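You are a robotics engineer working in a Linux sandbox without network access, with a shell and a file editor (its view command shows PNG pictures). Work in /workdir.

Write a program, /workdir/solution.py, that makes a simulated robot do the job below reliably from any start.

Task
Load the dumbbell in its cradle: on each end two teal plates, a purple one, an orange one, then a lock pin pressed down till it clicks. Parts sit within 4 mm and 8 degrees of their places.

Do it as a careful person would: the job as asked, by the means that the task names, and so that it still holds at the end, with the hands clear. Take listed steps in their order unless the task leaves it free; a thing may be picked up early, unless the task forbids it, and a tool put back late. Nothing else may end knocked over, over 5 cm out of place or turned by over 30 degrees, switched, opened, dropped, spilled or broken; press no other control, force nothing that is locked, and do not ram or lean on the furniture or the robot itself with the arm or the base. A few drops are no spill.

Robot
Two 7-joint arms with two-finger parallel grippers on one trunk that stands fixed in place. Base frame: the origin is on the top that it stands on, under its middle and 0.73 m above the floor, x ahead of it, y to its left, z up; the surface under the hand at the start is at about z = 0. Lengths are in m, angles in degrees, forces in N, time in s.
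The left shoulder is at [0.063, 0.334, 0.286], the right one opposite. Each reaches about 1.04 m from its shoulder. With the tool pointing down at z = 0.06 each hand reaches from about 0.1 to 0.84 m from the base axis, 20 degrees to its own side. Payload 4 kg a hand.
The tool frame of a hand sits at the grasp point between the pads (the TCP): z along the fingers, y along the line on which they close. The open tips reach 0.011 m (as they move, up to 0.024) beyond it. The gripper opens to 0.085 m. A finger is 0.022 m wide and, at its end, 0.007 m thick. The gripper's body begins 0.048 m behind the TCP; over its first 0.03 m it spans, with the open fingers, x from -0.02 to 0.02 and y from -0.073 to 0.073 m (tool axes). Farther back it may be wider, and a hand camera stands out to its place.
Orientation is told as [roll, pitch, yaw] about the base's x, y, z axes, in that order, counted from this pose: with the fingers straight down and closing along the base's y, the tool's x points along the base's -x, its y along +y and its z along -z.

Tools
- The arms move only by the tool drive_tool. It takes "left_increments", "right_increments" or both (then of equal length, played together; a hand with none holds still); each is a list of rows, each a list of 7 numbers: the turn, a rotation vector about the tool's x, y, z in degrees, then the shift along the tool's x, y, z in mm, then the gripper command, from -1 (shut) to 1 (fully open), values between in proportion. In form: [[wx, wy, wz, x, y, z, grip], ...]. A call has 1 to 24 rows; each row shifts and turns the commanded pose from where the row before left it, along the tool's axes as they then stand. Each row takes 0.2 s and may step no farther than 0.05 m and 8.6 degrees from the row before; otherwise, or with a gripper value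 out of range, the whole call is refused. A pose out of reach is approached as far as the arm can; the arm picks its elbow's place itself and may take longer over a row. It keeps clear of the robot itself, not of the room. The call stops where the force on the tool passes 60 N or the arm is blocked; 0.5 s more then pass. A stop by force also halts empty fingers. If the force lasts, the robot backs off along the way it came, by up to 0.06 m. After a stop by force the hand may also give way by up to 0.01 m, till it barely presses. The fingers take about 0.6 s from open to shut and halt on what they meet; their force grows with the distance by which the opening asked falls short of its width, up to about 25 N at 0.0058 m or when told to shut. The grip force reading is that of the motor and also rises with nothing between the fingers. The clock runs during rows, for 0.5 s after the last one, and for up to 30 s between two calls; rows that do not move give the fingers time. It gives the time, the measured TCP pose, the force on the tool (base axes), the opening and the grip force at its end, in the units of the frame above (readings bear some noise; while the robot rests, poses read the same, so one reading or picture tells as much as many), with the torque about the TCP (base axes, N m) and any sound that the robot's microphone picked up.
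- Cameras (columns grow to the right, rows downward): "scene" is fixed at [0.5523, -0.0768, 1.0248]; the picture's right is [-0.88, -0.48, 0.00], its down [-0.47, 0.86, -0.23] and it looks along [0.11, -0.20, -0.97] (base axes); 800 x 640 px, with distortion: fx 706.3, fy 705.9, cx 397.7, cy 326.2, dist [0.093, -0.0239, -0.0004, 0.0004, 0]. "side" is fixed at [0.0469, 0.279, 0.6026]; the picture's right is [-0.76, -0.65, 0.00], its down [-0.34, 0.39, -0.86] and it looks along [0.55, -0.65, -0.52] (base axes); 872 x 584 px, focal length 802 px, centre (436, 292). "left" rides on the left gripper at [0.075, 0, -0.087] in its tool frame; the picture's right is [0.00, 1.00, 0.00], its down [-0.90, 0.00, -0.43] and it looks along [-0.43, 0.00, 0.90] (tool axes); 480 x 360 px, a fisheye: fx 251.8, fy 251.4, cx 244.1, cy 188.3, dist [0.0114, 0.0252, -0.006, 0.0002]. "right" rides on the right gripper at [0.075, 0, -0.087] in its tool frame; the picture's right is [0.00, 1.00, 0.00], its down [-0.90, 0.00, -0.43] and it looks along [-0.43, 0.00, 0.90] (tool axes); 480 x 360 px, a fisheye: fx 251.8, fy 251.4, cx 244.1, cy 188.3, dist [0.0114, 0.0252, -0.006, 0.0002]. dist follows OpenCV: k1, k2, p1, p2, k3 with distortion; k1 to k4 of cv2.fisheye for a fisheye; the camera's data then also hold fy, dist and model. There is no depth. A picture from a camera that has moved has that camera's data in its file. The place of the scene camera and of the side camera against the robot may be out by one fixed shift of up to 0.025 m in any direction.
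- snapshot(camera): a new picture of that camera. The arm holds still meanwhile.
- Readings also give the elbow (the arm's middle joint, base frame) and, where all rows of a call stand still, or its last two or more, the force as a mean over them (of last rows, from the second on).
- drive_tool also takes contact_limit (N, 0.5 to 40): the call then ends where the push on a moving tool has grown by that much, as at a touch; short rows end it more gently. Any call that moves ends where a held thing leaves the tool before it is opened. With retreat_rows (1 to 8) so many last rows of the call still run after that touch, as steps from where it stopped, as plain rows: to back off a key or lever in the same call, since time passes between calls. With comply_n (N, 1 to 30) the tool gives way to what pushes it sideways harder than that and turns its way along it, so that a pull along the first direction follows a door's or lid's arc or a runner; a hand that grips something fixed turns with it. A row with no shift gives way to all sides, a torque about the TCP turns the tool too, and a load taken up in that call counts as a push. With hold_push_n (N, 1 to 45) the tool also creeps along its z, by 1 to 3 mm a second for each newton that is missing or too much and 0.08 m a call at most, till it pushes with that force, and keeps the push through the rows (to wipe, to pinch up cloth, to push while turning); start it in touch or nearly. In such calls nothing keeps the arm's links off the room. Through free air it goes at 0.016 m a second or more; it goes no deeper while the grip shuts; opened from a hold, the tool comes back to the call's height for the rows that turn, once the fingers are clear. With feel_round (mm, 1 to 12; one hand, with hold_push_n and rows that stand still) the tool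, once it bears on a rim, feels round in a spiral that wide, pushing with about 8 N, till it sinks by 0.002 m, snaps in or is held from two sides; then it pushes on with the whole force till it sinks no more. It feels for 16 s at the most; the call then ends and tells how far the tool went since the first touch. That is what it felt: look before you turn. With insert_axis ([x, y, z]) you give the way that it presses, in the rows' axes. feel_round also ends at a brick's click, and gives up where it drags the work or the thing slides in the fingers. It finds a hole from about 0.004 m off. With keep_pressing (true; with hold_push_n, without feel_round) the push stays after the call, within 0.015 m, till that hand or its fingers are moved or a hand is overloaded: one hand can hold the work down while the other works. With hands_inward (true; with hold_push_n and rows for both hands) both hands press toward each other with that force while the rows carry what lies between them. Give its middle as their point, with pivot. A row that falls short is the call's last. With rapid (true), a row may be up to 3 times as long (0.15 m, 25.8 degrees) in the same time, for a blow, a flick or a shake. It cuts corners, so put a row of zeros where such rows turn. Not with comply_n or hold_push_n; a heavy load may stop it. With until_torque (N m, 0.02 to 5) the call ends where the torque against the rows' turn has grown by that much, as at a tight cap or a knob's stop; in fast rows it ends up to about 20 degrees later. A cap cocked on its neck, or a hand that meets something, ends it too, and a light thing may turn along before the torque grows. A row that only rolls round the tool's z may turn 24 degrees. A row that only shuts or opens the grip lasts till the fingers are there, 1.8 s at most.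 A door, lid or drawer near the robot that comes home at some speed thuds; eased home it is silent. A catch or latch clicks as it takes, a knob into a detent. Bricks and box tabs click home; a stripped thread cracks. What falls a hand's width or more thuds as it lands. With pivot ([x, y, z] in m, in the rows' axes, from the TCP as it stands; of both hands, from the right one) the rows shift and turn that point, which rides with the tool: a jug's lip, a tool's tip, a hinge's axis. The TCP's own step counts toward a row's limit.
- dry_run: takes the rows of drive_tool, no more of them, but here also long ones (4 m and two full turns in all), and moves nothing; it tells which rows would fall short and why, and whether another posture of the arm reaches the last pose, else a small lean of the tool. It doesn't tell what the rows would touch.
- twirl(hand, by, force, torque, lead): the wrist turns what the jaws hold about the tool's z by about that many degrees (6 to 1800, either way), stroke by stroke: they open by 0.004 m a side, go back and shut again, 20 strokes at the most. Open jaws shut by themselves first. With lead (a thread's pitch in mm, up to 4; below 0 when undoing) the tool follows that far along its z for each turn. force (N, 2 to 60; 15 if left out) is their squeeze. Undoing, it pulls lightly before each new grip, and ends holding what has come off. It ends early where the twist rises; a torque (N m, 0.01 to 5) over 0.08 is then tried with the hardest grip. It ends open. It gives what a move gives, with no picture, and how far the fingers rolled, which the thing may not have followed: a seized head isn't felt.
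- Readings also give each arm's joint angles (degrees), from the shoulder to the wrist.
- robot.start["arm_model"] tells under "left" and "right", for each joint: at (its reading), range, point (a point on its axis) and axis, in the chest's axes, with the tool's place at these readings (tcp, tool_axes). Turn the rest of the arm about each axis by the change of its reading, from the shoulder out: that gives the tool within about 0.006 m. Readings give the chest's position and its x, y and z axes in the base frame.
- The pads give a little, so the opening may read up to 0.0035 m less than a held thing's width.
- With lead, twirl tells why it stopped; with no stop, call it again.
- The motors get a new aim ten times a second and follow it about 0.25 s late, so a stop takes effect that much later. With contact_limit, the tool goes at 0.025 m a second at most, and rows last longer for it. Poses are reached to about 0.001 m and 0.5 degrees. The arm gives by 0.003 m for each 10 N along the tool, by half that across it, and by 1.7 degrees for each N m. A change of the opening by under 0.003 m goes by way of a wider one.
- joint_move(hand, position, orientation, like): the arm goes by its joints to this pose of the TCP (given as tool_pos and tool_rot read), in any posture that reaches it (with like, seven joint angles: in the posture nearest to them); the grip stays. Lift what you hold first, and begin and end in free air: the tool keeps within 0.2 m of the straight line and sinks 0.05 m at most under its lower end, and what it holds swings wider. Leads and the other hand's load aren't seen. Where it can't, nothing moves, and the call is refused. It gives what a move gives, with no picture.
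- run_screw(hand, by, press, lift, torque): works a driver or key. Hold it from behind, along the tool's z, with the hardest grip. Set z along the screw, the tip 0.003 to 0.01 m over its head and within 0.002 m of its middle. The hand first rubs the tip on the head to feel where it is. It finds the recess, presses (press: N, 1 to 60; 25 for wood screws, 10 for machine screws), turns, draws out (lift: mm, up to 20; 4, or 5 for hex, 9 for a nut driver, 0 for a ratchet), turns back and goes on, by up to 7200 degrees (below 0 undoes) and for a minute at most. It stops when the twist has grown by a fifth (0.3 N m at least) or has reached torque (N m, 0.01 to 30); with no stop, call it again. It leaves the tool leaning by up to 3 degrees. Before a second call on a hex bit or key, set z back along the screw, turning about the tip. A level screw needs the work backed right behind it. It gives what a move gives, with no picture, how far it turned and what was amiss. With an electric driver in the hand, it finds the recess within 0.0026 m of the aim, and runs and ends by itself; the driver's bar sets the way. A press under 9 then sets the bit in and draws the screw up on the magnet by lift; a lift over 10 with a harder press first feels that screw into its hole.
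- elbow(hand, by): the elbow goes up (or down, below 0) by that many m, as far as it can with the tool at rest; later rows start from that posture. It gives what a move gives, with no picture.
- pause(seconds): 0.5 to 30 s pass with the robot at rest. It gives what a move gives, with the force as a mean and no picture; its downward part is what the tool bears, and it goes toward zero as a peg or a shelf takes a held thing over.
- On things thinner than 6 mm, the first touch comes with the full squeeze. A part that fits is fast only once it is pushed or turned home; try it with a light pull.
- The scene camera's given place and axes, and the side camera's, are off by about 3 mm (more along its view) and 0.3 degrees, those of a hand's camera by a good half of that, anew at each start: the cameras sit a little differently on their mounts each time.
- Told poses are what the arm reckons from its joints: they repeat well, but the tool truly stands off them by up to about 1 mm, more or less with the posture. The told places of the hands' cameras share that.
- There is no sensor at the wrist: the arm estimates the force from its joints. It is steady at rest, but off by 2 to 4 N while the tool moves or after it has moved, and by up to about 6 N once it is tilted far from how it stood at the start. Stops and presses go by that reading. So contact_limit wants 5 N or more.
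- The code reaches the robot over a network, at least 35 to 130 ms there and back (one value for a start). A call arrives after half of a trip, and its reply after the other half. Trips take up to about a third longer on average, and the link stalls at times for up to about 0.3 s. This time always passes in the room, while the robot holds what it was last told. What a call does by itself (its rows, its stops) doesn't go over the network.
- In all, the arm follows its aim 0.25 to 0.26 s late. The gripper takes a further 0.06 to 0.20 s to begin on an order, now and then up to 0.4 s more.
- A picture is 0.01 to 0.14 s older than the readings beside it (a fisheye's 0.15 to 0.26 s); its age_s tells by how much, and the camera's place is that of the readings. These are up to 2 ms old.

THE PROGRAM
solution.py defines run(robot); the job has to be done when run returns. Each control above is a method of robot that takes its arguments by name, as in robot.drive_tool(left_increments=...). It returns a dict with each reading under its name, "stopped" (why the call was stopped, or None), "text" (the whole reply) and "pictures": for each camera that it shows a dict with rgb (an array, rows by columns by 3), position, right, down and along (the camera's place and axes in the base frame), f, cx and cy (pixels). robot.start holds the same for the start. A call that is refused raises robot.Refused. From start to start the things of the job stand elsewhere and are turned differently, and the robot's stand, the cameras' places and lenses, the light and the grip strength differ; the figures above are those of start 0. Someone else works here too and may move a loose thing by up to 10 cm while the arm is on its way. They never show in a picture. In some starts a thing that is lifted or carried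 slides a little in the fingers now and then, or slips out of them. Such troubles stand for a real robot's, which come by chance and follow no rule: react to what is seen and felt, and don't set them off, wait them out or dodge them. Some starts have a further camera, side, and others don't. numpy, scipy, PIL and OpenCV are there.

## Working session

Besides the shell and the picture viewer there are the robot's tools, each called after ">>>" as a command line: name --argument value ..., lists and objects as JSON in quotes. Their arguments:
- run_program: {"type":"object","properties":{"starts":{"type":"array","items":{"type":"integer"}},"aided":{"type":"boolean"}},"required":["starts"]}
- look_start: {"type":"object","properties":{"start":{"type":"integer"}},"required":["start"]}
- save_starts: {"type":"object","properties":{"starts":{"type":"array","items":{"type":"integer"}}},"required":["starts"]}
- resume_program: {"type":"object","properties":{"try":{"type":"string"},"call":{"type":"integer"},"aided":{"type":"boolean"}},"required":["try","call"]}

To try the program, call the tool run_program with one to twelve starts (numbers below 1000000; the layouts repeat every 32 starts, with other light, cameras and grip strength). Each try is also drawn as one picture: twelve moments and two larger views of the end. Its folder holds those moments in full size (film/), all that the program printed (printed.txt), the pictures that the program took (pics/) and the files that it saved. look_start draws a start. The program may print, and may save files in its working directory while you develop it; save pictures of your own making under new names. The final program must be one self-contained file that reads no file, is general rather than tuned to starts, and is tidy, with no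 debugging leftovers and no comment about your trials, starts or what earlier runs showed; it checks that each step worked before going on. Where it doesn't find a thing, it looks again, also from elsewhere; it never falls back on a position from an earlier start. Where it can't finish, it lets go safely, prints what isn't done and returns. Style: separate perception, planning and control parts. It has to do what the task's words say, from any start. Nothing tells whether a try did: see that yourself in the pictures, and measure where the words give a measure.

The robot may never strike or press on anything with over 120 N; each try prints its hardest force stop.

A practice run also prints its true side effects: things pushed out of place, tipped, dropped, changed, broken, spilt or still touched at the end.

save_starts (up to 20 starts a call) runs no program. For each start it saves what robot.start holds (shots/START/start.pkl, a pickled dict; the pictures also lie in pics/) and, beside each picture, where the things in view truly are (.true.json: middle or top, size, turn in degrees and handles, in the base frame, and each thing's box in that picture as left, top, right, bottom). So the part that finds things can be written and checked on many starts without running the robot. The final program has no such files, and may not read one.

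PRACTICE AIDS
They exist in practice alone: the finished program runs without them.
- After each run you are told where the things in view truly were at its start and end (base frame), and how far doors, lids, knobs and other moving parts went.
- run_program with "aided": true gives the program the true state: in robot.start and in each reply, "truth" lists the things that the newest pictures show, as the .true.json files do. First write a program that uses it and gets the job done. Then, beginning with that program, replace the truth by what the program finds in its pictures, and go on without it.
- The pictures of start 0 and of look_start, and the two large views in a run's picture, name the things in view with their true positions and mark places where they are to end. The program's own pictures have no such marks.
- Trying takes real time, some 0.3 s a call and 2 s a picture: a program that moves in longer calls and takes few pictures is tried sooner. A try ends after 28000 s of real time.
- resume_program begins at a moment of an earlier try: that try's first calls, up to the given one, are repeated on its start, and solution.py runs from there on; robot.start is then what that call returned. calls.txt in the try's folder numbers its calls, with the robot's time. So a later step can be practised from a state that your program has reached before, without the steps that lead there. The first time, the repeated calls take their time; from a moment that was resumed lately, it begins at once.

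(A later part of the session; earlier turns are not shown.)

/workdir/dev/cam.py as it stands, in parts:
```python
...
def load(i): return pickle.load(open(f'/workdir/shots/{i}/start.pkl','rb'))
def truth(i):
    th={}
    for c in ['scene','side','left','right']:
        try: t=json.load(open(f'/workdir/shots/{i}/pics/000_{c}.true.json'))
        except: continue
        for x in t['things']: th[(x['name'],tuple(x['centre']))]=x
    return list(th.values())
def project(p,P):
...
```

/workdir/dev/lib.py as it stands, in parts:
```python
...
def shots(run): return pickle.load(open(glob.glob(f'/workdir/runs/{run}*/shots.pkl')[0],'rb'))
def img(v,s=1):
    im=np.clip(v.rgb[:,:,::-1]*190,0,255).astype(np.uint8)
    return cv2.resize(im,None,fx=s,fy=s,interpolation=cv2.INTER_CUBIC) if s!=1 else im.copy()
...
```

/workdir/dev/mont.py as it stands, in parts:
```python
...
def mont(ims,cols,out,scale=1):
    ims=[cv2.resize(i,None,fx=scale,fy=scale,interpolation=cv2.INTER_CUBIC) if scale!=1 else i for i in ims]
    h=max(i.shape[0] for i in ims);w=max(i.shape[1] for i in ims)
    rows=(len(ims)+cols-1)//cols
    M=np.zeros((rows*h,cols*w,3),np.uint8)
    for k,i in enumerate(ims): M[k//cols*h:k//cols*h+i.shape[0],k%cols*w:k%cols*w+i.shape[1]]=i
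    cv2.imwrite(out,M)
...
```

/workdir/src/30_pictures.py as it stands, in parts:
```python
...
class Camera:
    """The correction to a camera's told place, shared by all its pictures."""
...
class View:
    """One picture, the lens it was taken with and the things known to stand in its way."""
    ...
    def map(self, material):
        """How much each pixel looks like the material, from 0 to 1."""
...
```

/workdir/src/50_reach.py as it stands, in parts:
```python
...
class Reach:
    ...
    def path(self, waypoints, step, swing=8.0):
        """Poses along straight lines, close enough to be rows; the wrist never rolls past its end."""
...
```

```bash
cd /workdir; cat dev/e_lib.py dev/e1.py dev/e2.py dev/e3.py dev/t_cal.py dev/mont.py dev/cam.py; ls runs; python3 -c "
import json
for t in json.load(open('shots/0/pics/000_scene.true.json')): print(t)
" | head -40
```

```text
def things_from_truth(truth):
    T={}
    for t in truth:
        n=t['name'];c=np.array(t['centre'])
        if 'weight' in n: k={'l':'teal','m':'purple','s':'orange'}[n[0]];f=pose(c,turn(Z,t['yaw']+90))
        elif n=='dumbbell bar': k='bar';f=pose(c,turn(Z,t['yaw']))
        elif n=='bar rest': k='rest';f=pose(c*[1,1,0],turn(Z,t['yaw']))
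        elif n=='lock pin':
            k='pin';d=-Z if t['tilt']<45 else heading(t['yaw']+90);f=pose(c-.0125*d,axes_along(d))
        elif n=='plate rack': k='rack';f=pose(c*[1,1,0],turn(Z,wrapped(t['yaw'],180)+(180 if c[0]>.56 else 0)))
        else: continue
        T.setdefault(k,[]).append(make(k,f))
    for v in T.values(): v.sort(key=lambda t:t.position[0])
    return T
def tr(a,name=''):
    for t in a.reply.get('truth') or []:
        if name in t['name']: print('     truth',t['name'],t['centre'],t['yaw'],t['tilt'])
def shot(a,cam='right',name=None):
    r=a.robot.snapshot(camera=cam)
    if name:
        for t in r.get('truth') or []:
            if name in t['name']: print('     truth',t['name'],t['centre'],t['yaw'],t['tilt'])
    return View(r['pictures'][cam],a.camera if cam=='right' else Camera(),[a.gripper])
def settle(a,target):
    a.move(target,rest=3);a.aim=a.tool;a.move(target,rest=2)
def touch(a,target,limit=8,step=5*MM,**k):
    r=a.follow(a.reach.path([a.aim,target],step),contact_limit=limit,**k);print('  touch ->',r,((a.tool[:3,3]-target[:3,3])*1e3).round(1));return r
def still(a,n=3): a.follow([a.aim]*n)
def grip(a,w):
    a.opening=w;a.follow([a.aim]);still(a,2)
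def run(robot):
    L=Arm(robot,'left');L.move(shifted(L.tool,[-.08,.3,0]))
    a=Arm(robot,'right');a.reply=L.reply
    T=things_from_truth(robot.start['truth']);T['cradle']=[make('cradle',pose([.54,-.412,0]))]
    A=[t for v in T.values() for t in v]
    C=np.array([.54,-.34,.03])
    V=[]
    for yaw in (90,180,270):
        a.move(viewpoint(C,downward(yaw),.27),rest=4);V.append(a.look())
    fit(A,V,[spread(5,3)]*len(A),camera_spread=spread(2,.2))
    print('cam',(pose_twist(a.camera.correction)*[1e3,1e3,1e3,57.3,57.3,57.3]).round(2))
    for t in A: print(t.kind,(t.position*1e3).round(1),round(bearing(t.axis),1))
    bar=T['bar'][0];cr=T['cradle'][0]
    g=pose(bar.position+Z*(finger_reach(.026)-.012),downward(180+wrapped(bearing(bar.axis),180)))
    a.opening=.045;a.move(shifted(g,.08*Z));settle(a,g);grip(a,0)
    a.move(shifted(g,.08*Z),rest=3);shot(a,name='dumbbell bar')
    seat=pose(cr.position*[1,1,0]+Z*SEAT_HEIGHT,cr.frame[:3,:3])
    p=pose(seat[:3,3]+Z*(finger_reach(.026)-.012),downward(180+bearing(cr.axis)))
    a.move(shifted(p,.05*Z));settle(a,shifted(p,.025*Z));shot(a,name='dumbbell bar')
    touch(a,shifted(p,-.008*Z),8);still(a);shot(a,name='dumbbell bar')
    grip(a,.045);a.move(shifted(a.aim,.05*Z),rest=3);v=shot(a,name='dumbbell bar')
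    bar.frame=seat.copy();fit([bar],[v],[spread(2,1)],A);print('bar',(bar.position*1e3).round(1))
    plates=[T['teal'][1],T['teal'][0],T['purple'][0],T['orange'][0]]
    face=COLLAR_FACE;ax=-cr.axis
    for pl in plates:
        th=PLATE_THICKNESS[pl.kind]
        up=finger_reach(th)+.015
        g=pose(pl.position+Z*up,downward(270+wrapped(bearing(pl.axis),180)))
        a.opening=th+.012;a.move(shifted(a.aim,(.2-a.aim[2,3])*Z),shifted(g,.09*Z),rest=4);shot(a)
        settle(a,g);grip(a,0)
        a.move(shifted(g,.1*Z),rest=4);shot(a,name=pl.kind and 'weight')
        at=lambda s:pose(bar.position+ax*s+Z*up,downward(270+bearing(cr.axis)))
        s0=BAR_END+th/2+.012
        a.move(shifted(at(s0),.1*Z));settle(a,at(s0));shot(a)
        touch(a,at(face+.019+th/2),8);still(a);shot(a)
        grip(a,th+.007);a.move(shifted(a.aim,.06*Z),rest=4);shot(a,name='weight')
        ps=lambda s:pose(bar.position+ax*s+Z*(finger_reach(.026)-.012),downward(180+bearing(cr.axis)))
        a.opening=.026;s1=face+.019+th+.011+.008
        a.move(shifted(ps(s1),.08*Z));settle(a,ps(s1))
        touch(a,ps(face+th+.011-.004),12);still(a)
        a.move(shifted(a.aim,ax*.005),shifted(a.aim,ax*.005+.08*Z),rest=4);shot(a,name='weight')
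        face+=th
    pin=T['pin'][0]
    up=finger_reach(.018)-.004
    g=pose(pin.position+Z*up+ax*.004,downward(180))
    a.opening=.034;a.move(shifted(a.aim,(.2-a.aim[2,3])*Z),shifted(g,.05*Z),rest=4);shot(a)
    settle(a,g);grip(a,0);a.move(shifted(g,.1*Z),rest=4);shot(a,name='pin')
    p=pose(bar.position+ax*(PIN_HOLE+.004)+Z*(.01+PIN_HEAD/2+up),downward(180))
    a.move(shifted(p,.08*Z));settle(a,shifted(p,.03*Z));shot(a,name='pin')
    touch(a,shifted(p,-.004*Z),8,step=3*MM);still(a);shot(a,name='pin')
    touch(a,shifted(p,-.008*Z),15,step=3*MM);still(a);shot(a,name='pin')
    grip(a,.034);a.move(shifted(a.aim,.06*Z),rest=4);shot(a,name='')
    shot(a,'side',name=' ')
def run(robot):
    print(robot.start.keys())
    a=Arm(robot,'right')
    T=things_from_truth(robot.start['truth']);print({k:len(v) for k,v in T.items()})
    bar=make('bar',pose([.54,-.415,.059]))
    plates=[make(k,pose(c,turn(Z,5))) for k,c in (('teal',[.389,-.213,.054]),('teal',[.299,-.221,.054]),('purple',[.344,-.217,.0445]),('orange',[.255,-.225,.0375]))]
    face=COLLAR_FACE;ax=-X
    for i,pl in enumerate(plates):
        th=PLATE_THICKNESS[pl.kind]
        up=finger_reach(th)+.015
        g=pose(pl.position+Z*up,downward(270+wrapped(bearing(pl.axis),180)))
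        a.opening=th+.012;a.move(shifted(a.aim,(.17-a.aim[2,3])*Z),shifted(g,.09*Z),step=.048)
        settle(a,g);grip(a,0)
        a.move(shifted(g,.1*Z))
        off=[(0,0,0),(0,0,-.0025),(0,.002,.001),(0,-.0015,0)][i]
        at=lambda s:pose(bar.position+ax*s+Z*up+off,downward(270))
        s0=BAR_END+th/2+.008
        a.move(shifted(at(s0),.1*Z),step=.048);settle(a,at(s0));shot(a,name='weight')
        touch(a,at(face+.019+th/2),15);shot(a,name='weight')
        if a.tool[0,3]<.54-BAR_END+.004: 
            a.follow([a.aim]*3,hold_push_n=10,feel_round=5,insert_axis=list(a.aim[:3,:3].T@X))
            touch(a,pose([at(face+.019+th/2)[0,3],*a.tool[1:3,3]],a.aim[:3,:3]),15)
        grip(a,th+.007);a.move(shifted(a.aim,.06*Z),rest=3);shot(a,name='weight')
        ps=lambda s:pose(bar.position+ax*s+Z*(finger_reach(.026)-.012),downward(180))
        a.opening=.026;s1=face+.019+th+.011+.008
        a.move(shifted(ps(s1),.08*Z));settle(a,ps(s1))
        touch(a,ps(face+th+.011-.006),12);shot(a,name=' bar')
        a.move(shifted(a.aim,ax*.005),shifted(a.aim,ax*.005+.08*Z),rest=4);shot(a,name='weight')
        face+=th
    pin=make('pin',pose([.391,-.323,.0335],axes_along(-Z)))
    up=finger_reach(.018)-.004
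    g=pose(pin.position+Z*up+ax*.004,downward(180))
    a.opening=.034;a.move(shifted(a.aim,(.17-a.aim[2,3])*Z),shifted(g,.08*Z),rest=4);shot(a)
    settle(a,g);grip(a,0);a.move(shifted(g,.1*Z),rest=4);shot(a,name='pin')
    p=pose(bar.position+ax*(PIN_HOLE+.004)+Z*(.01+PIN_HEAD/2+up),downward(180))
    a.move(shifted(p,.08*Z));settle(a,shifted(p,.03*Z));shot(a,name='pin')
    touch(a,shifted(p,-.004*Z),8,step=3*MM);still(a);shot(a,name='pin')
    touch(a,shifted(p,-.008*Z),15,step=3*MM);still(a);shot(a,name='pin')
    grip(a,.034);a.move(shifted(a.aim,.06*Z),rest=4);shot(a,name='')
    shot(a,'side',name=' ')
def run(robot):
    L=Arm(robot,'left');L.move(pose([.35,.35,.38],L.aim[:3,:3]),step=.048)
    a=Arm(robot,'right');a.reply=L.reply
    a.move(shifted(a.aim,Z*max(0,.33-a.aim[2,3])),pose([.23,-.36,.33],downward(90)),step=.048)
    v=View(robot.snapshot(camera='scene')['pictures']['scene'],Camera())
    c=Search([v],(.33,-.7),(.8,.0)).candidates('cradle',3)[0][0][:3,3]
    print(c)
    def at(x,y,z,yaw,lean=(0,0,0)):
        ax=downward(yaw,lean);p=pose(np.array([x,y,z])-ax@CAMERA_PLACE,ax)
        a.move(p,step=.048,rest=3);a.look()
    at(c[0]-.12,c[1]+.01,.33,90)
    at(c[0]+.10,c[1]+.01,.33,90)
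    at(c[0]+.06,c[1]+.08,.27,180)
    at(c[0]+.14,c[1]+.19,.33,270)
    at(c[0]-.12,c[1]+.19,.33,270)
    f=lambda p:[*np.degrees(pose_twist(inverse(a.aim)@p)[3:]),*(pose_twist(inverse(a.aim)@p)[:3]*1e3),1]
    r=robot.dry_run(right_increments=[[float(x) for x in f(pose([.83,-.2,.1],downward(270)))],[0,0,0,0,0,-20,1]]);print(r.keys(),r['text'])
exec(open('/workdir/dev/lib.py').read())
S=shots('005_start0')[:21]
cam=Camera()
V=[View(p,cam,[Thing('gripper',gripper_shape(85),tool_of(p['state']))]) for p in S]
T=[]
for t in truth(0):
    if 'weight' in t['name']:
        T.append(make({'l':'teal','m':'purple','s':'orange'}[t['name'][0]],pose(t['centre'],turn(Z,t['yaw']+90))))
T+=[make('cradle',pose([.54,-.415,0])),make('bar',pose([.557,-.305,.032],turn(Z,-2))),make('rest',pose([.557,-.305,0],turn(Z,-2))),make('rack',pose([.362,-.224,0],turn(Z,2))),make('rack',pose([.735,-.21,0],turn(Z,176)))]
for c,y in (([.47,-.407,.021],-102),([.621,-.384,.021],-18)):
    d=heading(y+90);T.append(make('pin',pose(np.array(c)-.0125*d,axes_along(d))))
F0=[t.frame.copy() for t in T]
import time;t0=time.time()
fit(T,V,[spread(5,3)]*len(T),camera_spread=spread(2,.2))
print(time.time()-t0,(pose_twist(cam.correction)*[1e3,1e3,1e3,57.3,57.3,57.3]).round(2))
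for t,f in zip(T,F0):
    O=[Outline(t,v,T,2) for v in V]
    e=np.concatenate([o.errors()[o.found] for o in O]);m=np.concatenate([o.materials[o.found] for o in O])
    print(t.kind,(t.position*1e3).round(1),(pose_twist(inverse(f)@t.frame)*[1e3,1e3,1e3,57.3,57.3,57.3]).round(1),len(e),sum(len(o.found) for o in O),[(str(k),float(np.median(e[m==k]).round(2)),float(np.median(abs(e[m==k])).round(2))) for k in set(m)])
pickle.dump((cam.correction,[(t.kind,t.frame) for t in T]),open('/workdir/v/cal0.pkl','wb'))
ims=[]
for i,(x,y) in ((3,(90,40)),(9,(110,0)),(17,(90,60)),(6,(150,100))):
    v=V[i];im=img(v,2.7)
    for t in T: wire(im,v,t,2.7)
    ims.append(im[int(y*2.7):int((y+220)*2.7),int(x*2.7):int((x+300)*2.7)])
mont(ims,2,'/workdir/v/m.png')
import pickle,sys,cv2,numpy as np
def mont(ims,cols,out,scale=1):
    ims=[cv2.resize(i,None,fx=scale,fy=scale,interpolation=cv2.INTER_CUBIC) if scale!=1 else i for i in ims]
    h=max(i.shape[0] for i in ims);w=max(i.shape[1] for i in ims)
    rows=(len(ims)+cols-1)//cols
    M=np.zeros((rows*h,cols*w,3),np.uint8)
    for k,i in enumerate(ims): M[k//cols*h:k//cols*h+i.shape[0],k%cols*w:k%cols*w+i.shape[1]]=i
    cv2.imwrite(out,M)
def lab(p):
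    im=p['rgb'][:,:,::-1].copy();cv2.putText(im,str(p.get('tag','')),(5,15),0,.5,(0,255,255),1);return im
if __name__=='__main__':
    S=pickle.load(open(sys.argv[1],'rb'));idx=eval(sys.argv[2]);
    mont([lab(S[i]) for i in idx],int(sys.argv[3]),'/workdir/v/m.png',float(sys.argv[4]) if len(sys.argv)>4 else 1)
import numpy as np,cv2,pickle,json
def load(i): return pickle.load(open(f'/workdir/shots/{i}/start.pkl','rb'))
def truth(i):
    th={}
    for c in ['scene','side','left','right']:
        try: t=json.load(open(f'/workdir/shots/{i}/pics/000_{c}.true.json'))
        except: continue
        for x in t['things']: th[(x['name'],tuple(x['centre']))]=x
    return list(th.values())
def project(p,P):
    P=np.asarray(P,float); d=P-np.asarray(p['position'])
    x=d@np.asarray(p['right']);y=d@np.asarray(p['down']);z=d@np.asarray(p['along'])
    m=p.get('model'); fy=p.get('fy',p['f'])
    if m=='fisheye':
        r=np.hypot(x,y)+1e-12; t=np.arctan2(r,z);k=p['dist']
        td=t*(1+k[0]*t**2+k[1]*t**4+k[2]*t**6+k[3]*t**8)
        a=x/r*td;b=y/r*td
    else:
        a=x/z;b=y/z
        if m=='radial':
            k1,k2,p1,p2,k3=p['dist'];r2=a*a+b*b
            g=1+k1*r2+k2*r2**2+k3*r2**3
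            a,b=a*g+2*p1*a*b+p2*(r2+2*a*a),b*g+p1*(r2+2*b*b)+2*p2*a*b
    return np.stack([p['f']*a+p['cx'],fy*b+p['cy']],-1)
def ortho(p,x0,x1,y0,y1,z,res):
    xs=np.arange(x0,x1,res);ys=np.arange(y1,y0,-res)
    X,Y=np.meshgrid(xs,ys)
    uv=project(p,np.stack([X,Y,np.full_like(X,z)],-1)).astype(np.float32)
    return cv2.remap(p['rgb'],uv[...,0],uv[...,1],cv2.INTER_CUBIC)
003_start0
004_start0
005_start0
005_start7
006_start22
007_start22
008_start0
008_start14
008_start16
008_start17
008_start18
008_start2
008_start23
008_start3
008_start31
008_start5
008_start8
008_start9
time_s
things
```

View /workdir/v/lay0.png

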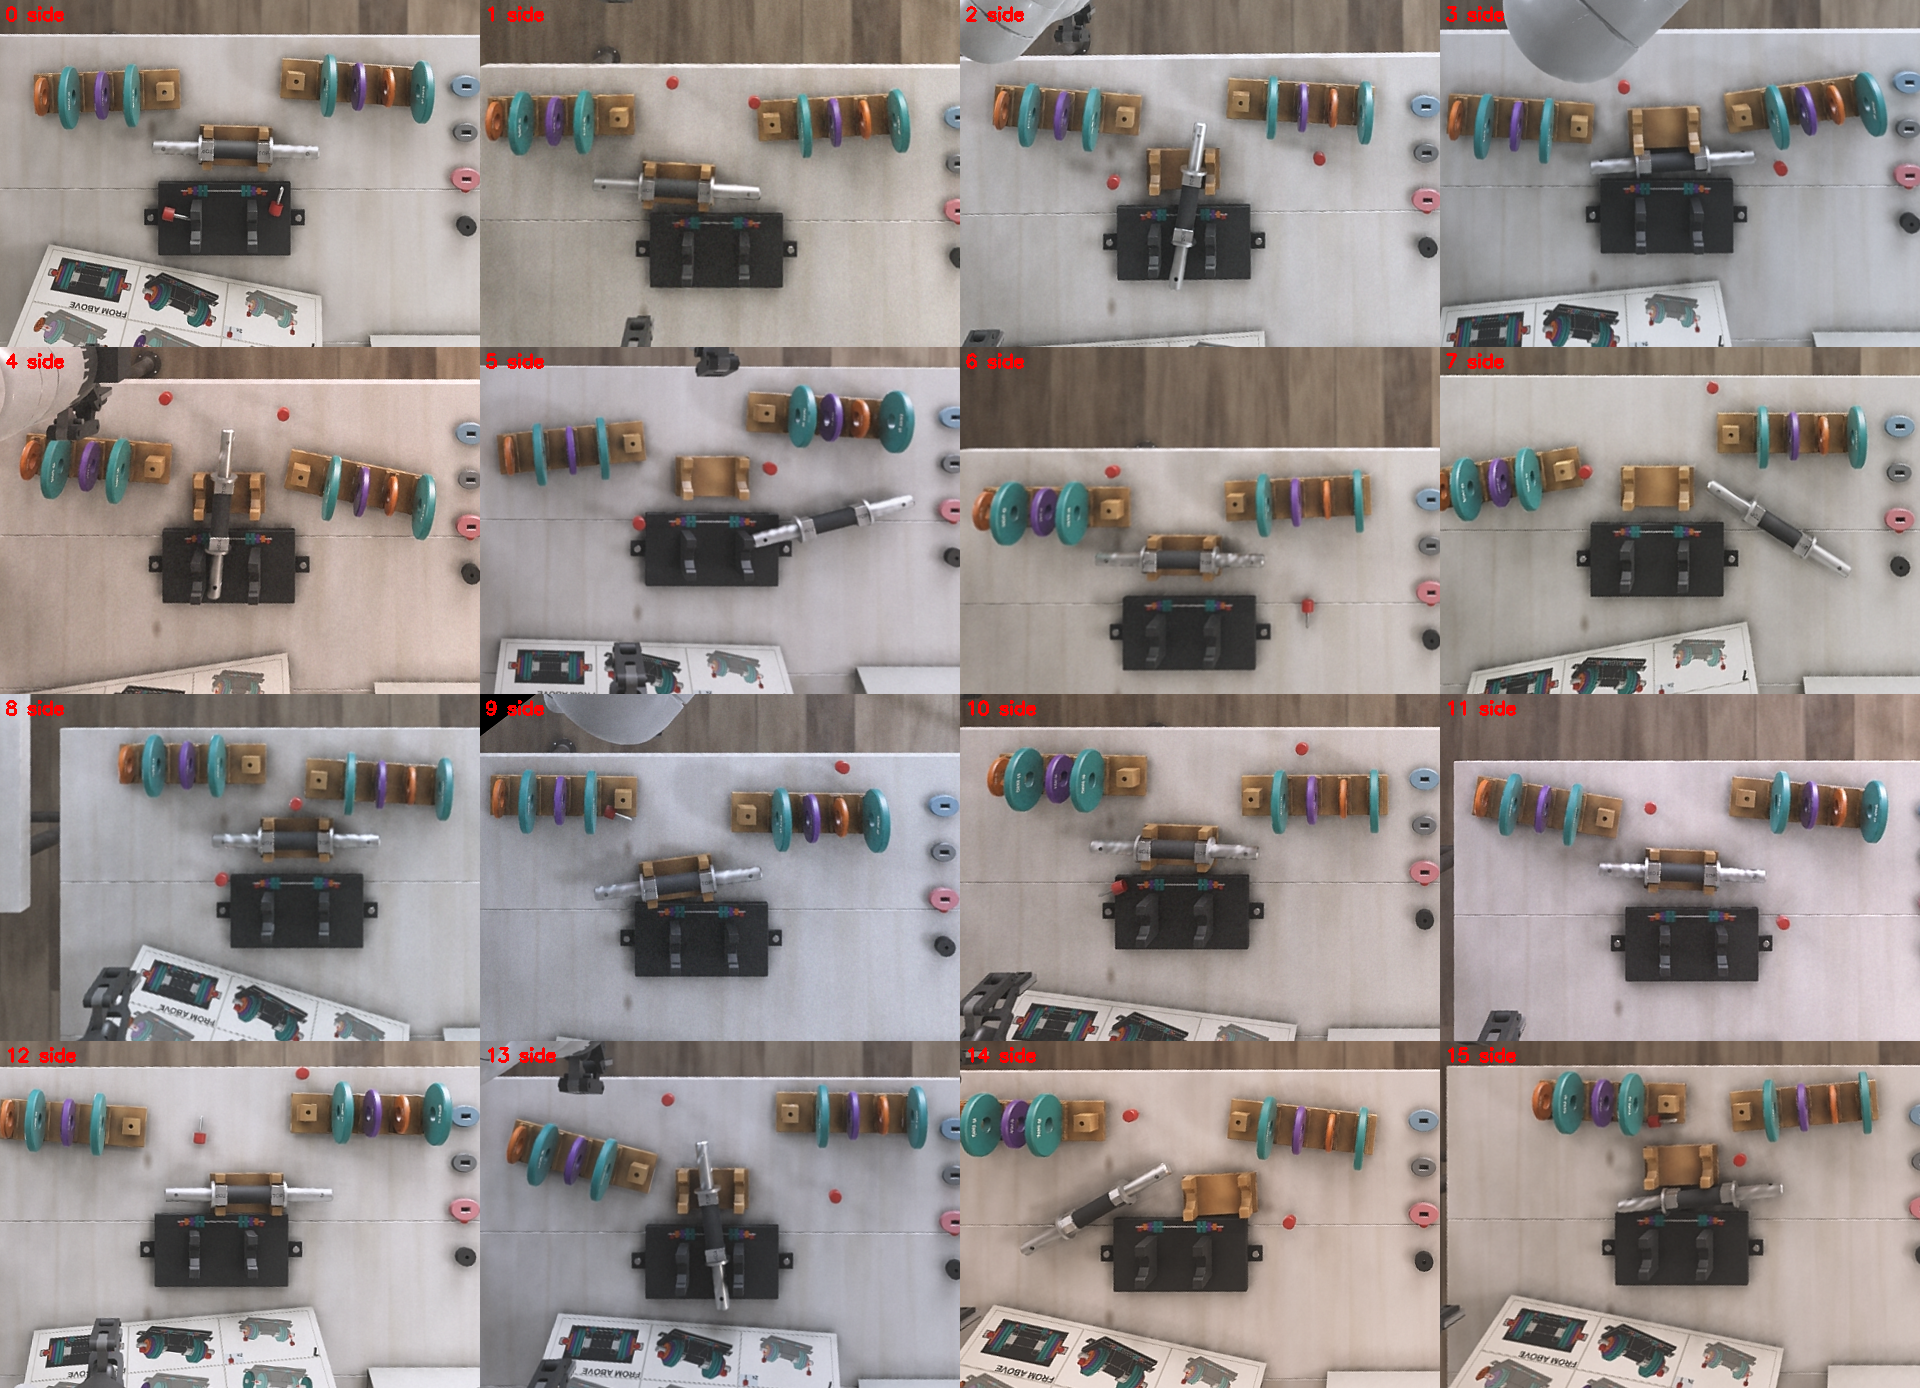

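View /workdir/v/lay1.png

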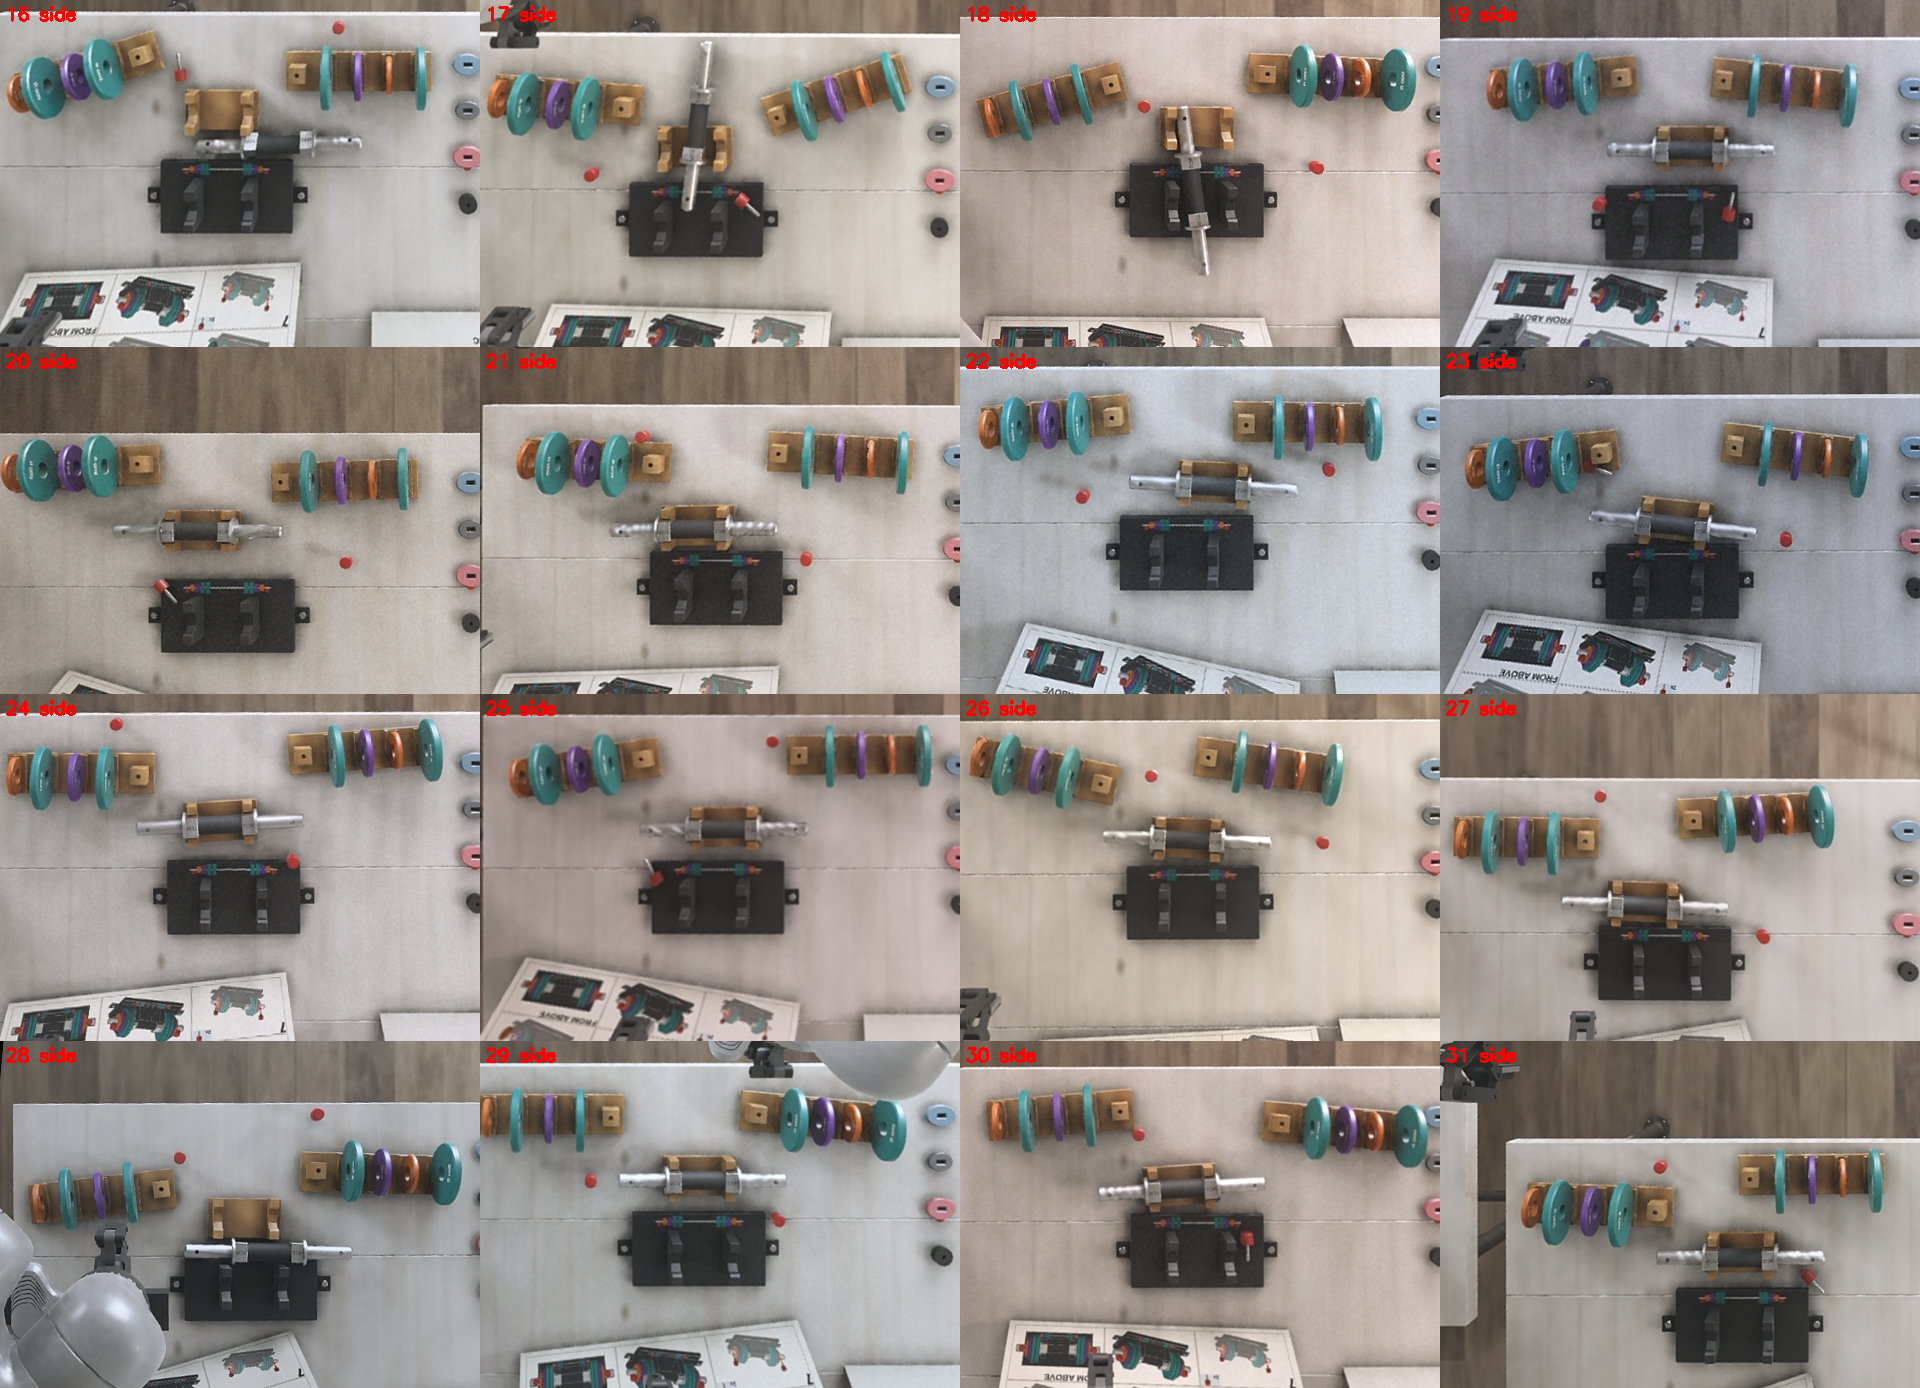

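```bash
cd /workdir; for s in 0 14 8 31; do echo == $s; grep -h -E "drive|rror|short" runs/008_start$s/printed.txt | sed -E 's/F \[.*gap/gap/' | cut -c1-220 | head -14; done; python3 - <<'E'
import pickle,numpy as np
for i in range(32):
    s=pickle.load(open(f'/workdir/shots/{i}/start.pkl','rb'))
    print(i,s['right_tool_pos'],s['right_joint angles'],s['right_elbow'],'| L',s['left_tool_pos'])
print(s['arm_model']['right'])
E
```

```text
== 0
  [1] drive 8  t 4.7 [350.3, 350.2, 379.8] [0.1, -0.1, -0.1] gap 85.1 0.1 q [60, -9, 55, 98, 7, 87, 175]
  [2] drive 13  t 7.9 [230.2, -360.5, 329.6] [0.0, 0.1, 90.0] gap 85.1 0.0 q [30, -23, 23, 118, 9, 83, -99]
  [4] drive 8  t 10.4 [414.6, -343.4, 242.5] [0.0, 0.1, 89.9] gap 85.1 0.1 q [26, 11, 34, 108, -7, 62, -80]
  [6] drive 8  t 12.6 [634.4, -343.2, 242.3] [0.0, 0.1, 89.9] gap 85.1 0.1 q [14, 41, 32, 63, -21, 81, -75]
  [8] drive 15  t 16.2 [519.7, -348.1, 182.9] [0.3, -0.1, -179.9] gap 85.1 0.0 q [5, 27, 10, 95, -5, 58, 7]
  [10] drive 15  t 19.8 [674.1, -313.3, 242.4] [-0.1, -0.1, -90.2] gap 85.1 0.1 q [-2, 46, -9, 49, 7, 85, 85]
  [12] drive 9  t 22.2 [414.1, -312.7, 242.3] [-0.1, -0.1, -90.2] gap 85.1 0.1 q [-9, 11, -13, 107, 3, 62, 84]
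dict_keys(['stopped', 'text', 'right hand would fall short', 'truth', 'pictures']) right hand would fall short: row 1, 2 (row 1: joint 4 at its end (1 is at the shoulder); short by 0.062 m and 0.0 degrees; no clear postu
== 14
  [1] drive 9  t 4.3 [350.1, 349.4, 380.1] [-0.1, -0.1, -0.1] gap 85.3 0.0 q [-75, 31, -112, 95, 29, 97, 144]
  [2] drive 13  t 7.5 [230.3, -360.0, 329.9] [0.0, 0.1, 90.1] gap 85.3 0.1 q [116, 26, 155, 118, -11, 86, -47]
  [4] drive 8  t 10.3 [407.8, -335.4, 243.1] [0.1, 0.0, 89.9] gap 85.3 0.1 q [127, -15, 120, 110, 15, 63, -103]
  [6] drive 8  t 12.6 [627.7, -335.4, 243.1] [0.1, -0.1, 89.9] gap 85.3 0.1 q [155, -45, 131, 65, 32, 83, -109]
  [8] drive 15  t 16.2 [512.8, -340.5, 183.1] [0.0, 0.2, 179.9] gap 85.3 0.0 q [135, -46, 107, 98, 46, 72, -39]
  [10] drive 15  t 19.9 [667.0, -305.2, 243.2] [-0.1, 0.1, -89.9] gap 85.3 0.1 q [157, -62, 97, 53, 63, 101, 60]
  [12] drive 9  t 22.4 [407.6, -305.6, 242.5] [-0.2, 0.1, -90.0] gap 85.3 0.1 q [126, -48, 77, 110, 47, 86, 31]
dict_keys(['stopped', 'text', 'right hand would fall short', 'truth', 'pictures']) right hand would fall short: row 1, 2 (row 1: joint 1 at its end (1 is at the shoulder); short by 0.085 m and 0.0 degrees; no clear postu
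== 8
  [1] drive 9  t 4.3 [349.5, 349.6, 379.2] [-0.2, -0.3, 0.0] gap 85.0 0.0 q [-72, 35, -114, 95, 32, 99, 139]
  [2] drive 13  t 7.4 [229.4, -360.4, 330.1] [0.0, -0.1, 90.1] gap 85.0 0.1 q [54, -29, 34, 118, 16, 87, -114]
  [4] drive 10  t 10.6 [524.4, -340.2, 243.0] [0.1, -0.2, 90.0] gap 85.0 0.0 q [34, 32, 58, 89, -28, 75, -63]
  [6] drive 8  t 13.7 [744.7, -339.7, 242.9] [0.0, -0.2, 90.0] gap 85.0 0.1 q [1, 67, 46, 5, -45, 110, -87]
  [8] drive 15  t 17.5 [629.2, -345.0, 183.0] [0.0, -0.1, -180.0] gap 85.0 0.0 q [15, 43, 32, 70, -22, 72, 17]
  [10] drive 15  t 20.4 [751.0, -317.9, 230.5] [0.3, 0.0, -108.9] gap 85.0 0.1 q [1, 68, 17, 2, -17, 109, 71]
    raise Trouble(f"the {self.hand} arm fell short by {off / MM:.0f} mm")
<run_path>.Trouble: the right arm fell short by 37 mm
== 31
  [1] drive 9  t 3.2 [350.0, 350.0, 380.5] [-0.1, 0.0, 0.0] gap 85.2 0.0 q [59, -9, 55, 98, 7, 88, 175]
  [2] drive 13  t 6.4 [229.9, -359.9, 329.9] [-0.1, 0.2, 90.2] gap 85.2 0.1 q [14, -21, 15, 118, 5, 82, -91]
  [4] drive 10  t 9.3 [531.2, -443.4, 243.3] [0.0, 0.1, 90.0] gap 85.2 0.0 q [4, 28, 28, 84, -13, 71, -65]
  [6] drive 8  t 11.7 [736.1, -443.2, 242.8] [-0.1, 0.1, 89.8] gap 85.2 0.0 q [-9, 67, 24, 3, -23, 110, -80]
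    raise Trouble(f"the {self.hand} arm fell short by {off / MM:.0f} mm")
<run_path>.Trouble: the right arm fell short by 15 mm
0 [0.4077, -0.4929, 0.3233] [10.3, 12.1, 44.5, 93.0, -8.6, 78.4, -144.7] [0.1522, -0.3211, 0.696] | L [0.459, 0.0045, 0.3716]
1 [0.4652, -0.4835, 0.2767] [11.3, 22.2, 46.3, 90.8, -16.5, 74.1, -142.6] [0.221, -0.3051, 0.674] | L [0.4594, -0.0032, 0.372]
2 [0.3515, -0.4861, 0.3544] [-8.7, 2.2, 20.5, 95.7, -0.7, 82.2, -150.5] [0.077, -0.3379, 0.7059] | L [0.4587, -0.03, 0.3719]
3 [0.4301, -0.6456, 0.2985] [-27.3, 25.5, 21.4, 76.4, -9.2, 79.9, -131.6] [0.22, -0.419, 0.665] | L [0.4596, -0.0016, 0.3622]
4 [0.5165, -0.5439, 0.2769] [-2.3, 30.9, 39.4, 76.1, -19.3, 79.6, -139.0] [0.2791, -0.3457, 0.6448] | L [0.4585, -0.0373, 0.3718]
5 [0.3824, -0.4738, 0.3438] [1.4, 5.7, 28.9, 94.3, -2.8, 80.7, -152.2] [0.1049, -0.335, 0.7039] | L [0.4535, -0.0764, 0.3718]
6 [0.4253, -0.6217, 0.3267] [-23.8, 22.2, 23.0, 76.3, -8.5, 83.2, -133.7] [0.2051, -0.3999, 0.6749] | L [0.5431, -0.0181, 0.2971]
7 [0.4604, -0.6206, 0.2707] [-20.4, 27.9, 25.4, 78.5, -11.8, 76.2, -134.0] [0.2439, -0.4048, 0.657] | L [0.5426, 0.0199, 0.3084]
8 [0.4803, -0.4419, 0.3172] [26.8, 25.7, 64.7, 85.0, -23.1, 83.9, -142.0] [0.2309, -0.2539, 0.663] | L [0.5424, 0.0247, 0.3011]
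9 [0.4857, -0.5766, 0.2905] [-8.0, 28.3, 36.8, 76.8, -16.7, 80.3, -135.7] [0.2601, -0.365, 0.6552] | L [0.4574, -0.0484, 0.3716]
10 [0.4459, -0.4406, 0.2649] [27.4, 21.7, 60.6, 98.2, -19.9, 71.9, -142.3] [0.2068, -0.264, 0.675] | L [0.4596, -0.0226, 0.3721]
11 [0.3964, -0.4862, 0.3641] [9.3, 8.6, 41.1, 88.5, -5.7, 85.1, -148.1] [0.127, -0.3259, 0.701] | L [0.459, -0.028, 0.3715]
12 [0.4049, -0.5018, 0.2893] [2.7, 13.0, 36.7, 97.4, -8.1, 72.3, -144.2] [0.1579, -0.3321, 0.695] | L [0.5426, 0.031, 0.3105]
13 [0.3972, -0.4848, 0.2829] [3.4, 11.0, 34.2, 100.5, -6.5, 70.5, -147.5] [0.1439, -0.3319, 0.6979] | L [0.4567, -0.0528, 0.372]
14 [0.4006, -0.4302, 0.2945] [47.5, 22.9, 88.5, 102.2, -23.3, 78.1, -134.1] [0.1831, -0.213, 0.671] | L [0.4559, -0.0572, 0.3721]
15 [0.3999, -0.4262, 0.3567] [51.5, 20.8, 93.8, 93.1, -20.8, 88.5, -136.8] [0.1661, -0.216, 0.677] | L [0.4574, -0.045, 0.3721]
16 [0.4331, -0.4577, 0.3201] [22.3, 15.6, 54.4, 91.8, -12.9, 79.2, -146.5] [0.172, -0.2932, 0.6899] | L [0.5423, 0.0311, 0.2921]
17 [0.4273, -0.4584, 0.343] [22.4, 13.7, 54.0, 89.2, -11.2, 82.8, -147.7] [0.1599, -0.297, 0.6929] | L [0.4592, -0.0284, 0.3716]
18 [0.4625, -0.5699, 0.3226] [-5.3, 24.5, 40.8, 77.2, -15.8, 83.9, -134.9] [0.237, -0.3531, 0.667] | L [0.5401, -0.0601, 0.2893]
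19 [0.4077, -0.4768, 0.2789] [15.0, 13.6, 47.7, 100.4, -10.7, 70.6, -144.6] [0.162, -0.31, 0.694] | L [0.543, 0.0048, 0.3116]
20 [0.3906, -0.432, 0.3371] [52.4, 19.9, 94.1, 97.4, -20.0, 84.3, -136.0] [0.1601, -0.2198, 0.679] | L [0.4545, -0.071, 0.3714]
21 [0.3838, -0.4462, 0.3584] [51.3, 17.9, 94.5, 94.2, -17.9, 87.4, -135.7] [0.154, -0.2318, 0.6841] | L [0.4576, -0.0434, 0.3718]
22 [0.4077, -0.5194, 0.3443] [-0.5, 12.5, 36.2, 87.5, -7.5, 82.4, -143.0] [0.154, -0.337, 0.6959] | L [0.4599, -0.003, 0.3711]
23 [0.4324, -0.4956, 0.3526] [8.8, 15.0, 44.2, 84.2, -10.4, 84.9, -144.7] [0.1728, -0.3199, 0.6909] | L [0.4585, -0.035, 0.3714]
24 [0.3566, -0.4912, 0.3497] [-3.8, 3.5, 26.7, 95.4, -1.4, 81.8, -149.1] [0.088, -0.338, 0.7061] | L [0.4599, 0.0102, 0.3609]
25 [0.5009, -0.5351, 0.2853] [0.5, 28.6, 42.1, 78.9, -19.0, 79.7, -138.6] [0.265, -0.335, 0.653] | L [0.4592, -0.0196, 0.361]
26 [0.3441, -0.4837, 0.3568] [-17.8, 1.2, 11.1, 96.2, -0.3, 82.6, -151.0] [0.068, -0.3379, 0.7059] | L [0.4565, -0.0494, 0.3713]
27 [0.43, -0.5276, 0.2773] [0.0, 18.8, 38.5, 93.0, -12.1, 72.5, -139.3] [0.199, -0.337, 0.6829] | L [0.4589, -0.0301, 0.3723]
28 [0.4126, -0.4339, 0.3337] [45.7, 22.7, 88.6, 94.5, -22.8, 85.3, -135.2] [0.186, -0.2179, 0.672] | L [0.4577, -0.0449, 0.3722]
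29 [0.4386, -0.4855, 0.3003] [12.6, 17.5, 47.4, 91.9, -13.2, 76.3, -143.5] [0.19, -0.309, 0.6859] | L [0.5416, -0.0416, 0.2965]
30 [0.3976, -0.485, 0.3043] [8.9, 10.5, 40.9, 97.7, -7.2, 74.5, -146.6] [0.1409, -0.324, 0.6991] | L [0.4597, 0.0076, 0.3721]
31 [0.4382, -0.5564, 0.3667] [-5.6, 19.1, 37.8, 75.6, -11.6, 89.0, -138.0] [0.2001, -0.3499, 0.682] | L [0.4551, -0.067, 0.3721]
{'at': [-5.59, 19.07, 37.83, 75.61, -11.59, 89.03, -137.98], 'range': [[-175.0, 175.0], [-126.0, 126.0], [-175.0, 175.0], [2.0, 145.0], [-175.0, 175.0], [-117.0, 117.0], [-175.0, 175.0]], 'point': [[0.06, -0.33, -0.1283], [0.0595, -0.3353, 0.0], [0.1273, -0.3484, 0.1989], [0.1998, -0.3504, 0.3964], [0.3588, -0.4854, 0.392], [0.4375, -0.5562, 0.3904], [0.4379, -0.5562, 0.223]], 'axis': [[0.0, 0.0, 1.0], [0.0975, 0.9952, 0.0], [-0.3251, 0.0318, -0.9451], [0.654, 0.7295, -0.2004], [-0.7425, 0.6697, 0.015], [0.6698, 0.7426, 0.0004], [-0.0017, 0.001, 1.0]], 'slides': [False, False, False, False, False, False, False], 'tcp': [0.4382, -0.5564, 0.0809], 'tool_axes': [[-1.0, 0.0005, -0.0017], [0.0005, 1.0, -0.001], [0.0017, -0.001, -1.0]]}
```

```bash
cd /workdir
cat > dev/v1.py <<'E'
exec(open('/workdir/dev/lib.py').read())
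ims=[]
for s in (14,3,16,0):
    S=shots('008_start%d/../008_start%d'%(s,s)) if 0 else pickle.load(open(f'/workdir/runs/008_start{s}/shots.pkl','rb'))
    t=[t for t in truth(s) if t['name']=='dumbbell bar'][0];print(t)
    for p in S[1:6]:
        v=View(p,Camera());c=v.project(np.array(t['centre']))
        im=img(v,1);im=cv2.getRectSubPix(im,(130,130),tuple(map(float,c)))
        ims.append(cv2.resize(im,None,fx=3,fy=3,interpolation=cv2.INTER_CUBIC))
mont(ims,5,'/workdir/v/m.png')
E
python3 dev/v1.py; python3 - <<'E'
import sys;sys.path.insert(0,'/workdir/dev')
from cam import truth
for t in truth(0): print({k:v for k,v in t.items() if k!='box'})
E
```

```text
{'name': 'dumbbell bar', 'centre': [0.419, -0.344, 0.02], 'size': [0.246, 0.04, 0.04], 'yaw': -150.0, 'tilt': 163, 'foot_top_z': [-0.005, 0.045], 'box': [258, 64, 335, 206]}
{'name': 'dumbbell bar', 'centre': [0.547, -0.33, 0.02], 'size': [0.246, 0.04, 0.04], 'yaw': -176.0, 'tilt': 79, 'foot_top_z': [-0.004, 0.043], 'box': [391, 129, 426, 250]}
{'name': 'dumbbell bar', 'centre': [0.622, -0.333, 0.02], 'size': [0.246, 0.04, 0.04], 'yaw': -178.0, 'tilt': 45, 'foot_top_z': [-0.008, 0.048], 'box': [296, 163, 324, 276]}
{'name': 'dumbbell bar', 'centre': [0.557, -0.305, 0.032], 'size': [0.246, 0.04, 0.04], 'yaw': 178.0, 'tilt': 0, 'foot_top_z': [0.012, 0.052], 'box': [334, 142, 365, 232]}
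{'name': 'dumbbell bar', 'centre': [0.557, -0.305, 0.032], 'size': [0.246, 0.04, 0.04], 'yaw': 178.0, 'tilt': 0, 'foot_top_z': [0.012, 0.052]}
{'name': 'large weight plate', 'centre': [0.317, -0.225, 0.054], 'size': [0.088, 0.088, 0.012], 'yaw': -88.0, 'tilt': 90, 'foot_top_z': [0.01, 0.098]}
{'name': 'large weight plate', 'centre': [0.407, -0.222, 0.054], 'size': [0.088, 0.088, 0.012], 'yaw': -88.0, 'tilt': 90, 'foot_top_z': [0.01, 0.098]}
{'name': 'medium weight plate', 'centre': [0.362, -0.224, 0.044], 'size': [0.069, 0.069, 0.01], 'yaw': -88.0, 'tilt': 90, 'foot_top_z': [0.01, 0.079]}
{'name': 'small weight plate', 'centre': [0.272, -0.227, 0.037], 'size': [0.055, 0.055, 0.008], 'yaw': -88.0, 'tilt': 90, 'foot_top_z': [0.01, 0.065]}
{'name': 'large weight plate', 'centre': [0.69, -0.207, 0.054], 'size': [0.088, 0.088, 0.012], 'yaw': -94.0, 'tilt': 90, 'foot_top_z': [0.01, 0.098]}
{'name': 'large weight plate', 'centre': [0.825, -0.216, 0.054], 'size': [0.088, 0.088, 0.012], 'yaw': -94.0, 'tilt': 90, 'foot_top_z': [0.01, 0.098]}
{'name': 'medium weight plate', 'centre': [0.735, -0.21, 0.044], 'size': [0.069, 0.069, 0.01], 'yaw': -94.0, 'tilt': 90, 'foot_top_z': [0.01, 0.079]}
{'name': 'small weight plate', 'centre': [0.78, -0.213, 0.037], 'size': [0.055, 0.055, 0.008], 'yaw': -94.0, 'tilt': 90, 'foot_top_z': [0.01, 0.065]}
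{'name': 'lock pin', 'centre': [0.47, -0.407, 0.021], 'size': [0.018, 0.018, 0.042], 'yaw': -102.0, 'tilt': 91, 'foot_top_z': [0.012, 0.031]}
{'name': 'lock pin', 'centre': [0.621, -0.384, 0.021], 'size': [0.018, 0.018, 0.042], 'yaw': -18.0, 'tilt': 91, 'foot_top_z': [0.012, 0.031]}
{'name': 'dumbbell leaflet', 'centre': [0.463, -0.589, 0.133], 'size': [0.42, 0.193, 0.265], 'yaw': 169.0, 'tilt': 0, 'foot_top_z': [0.0, 0.265]}
{'name': 'bar rest', 'centre': [0.557, -0.305, 0.019], 'size': [0.11, 0.06, 0.037], 'yaw': 178.0, 'tilt': 0, 'foot_top_z': [0.0, 0.037]}
{'name': 'plate rack', 'centre': [0.362, -0.224, 0.019], 'size': [0.22, 0.06, 0.038], 'yaw': -178.0, 'tilt': 0, 'foot_top_z': [0.0, 0.038]}
```

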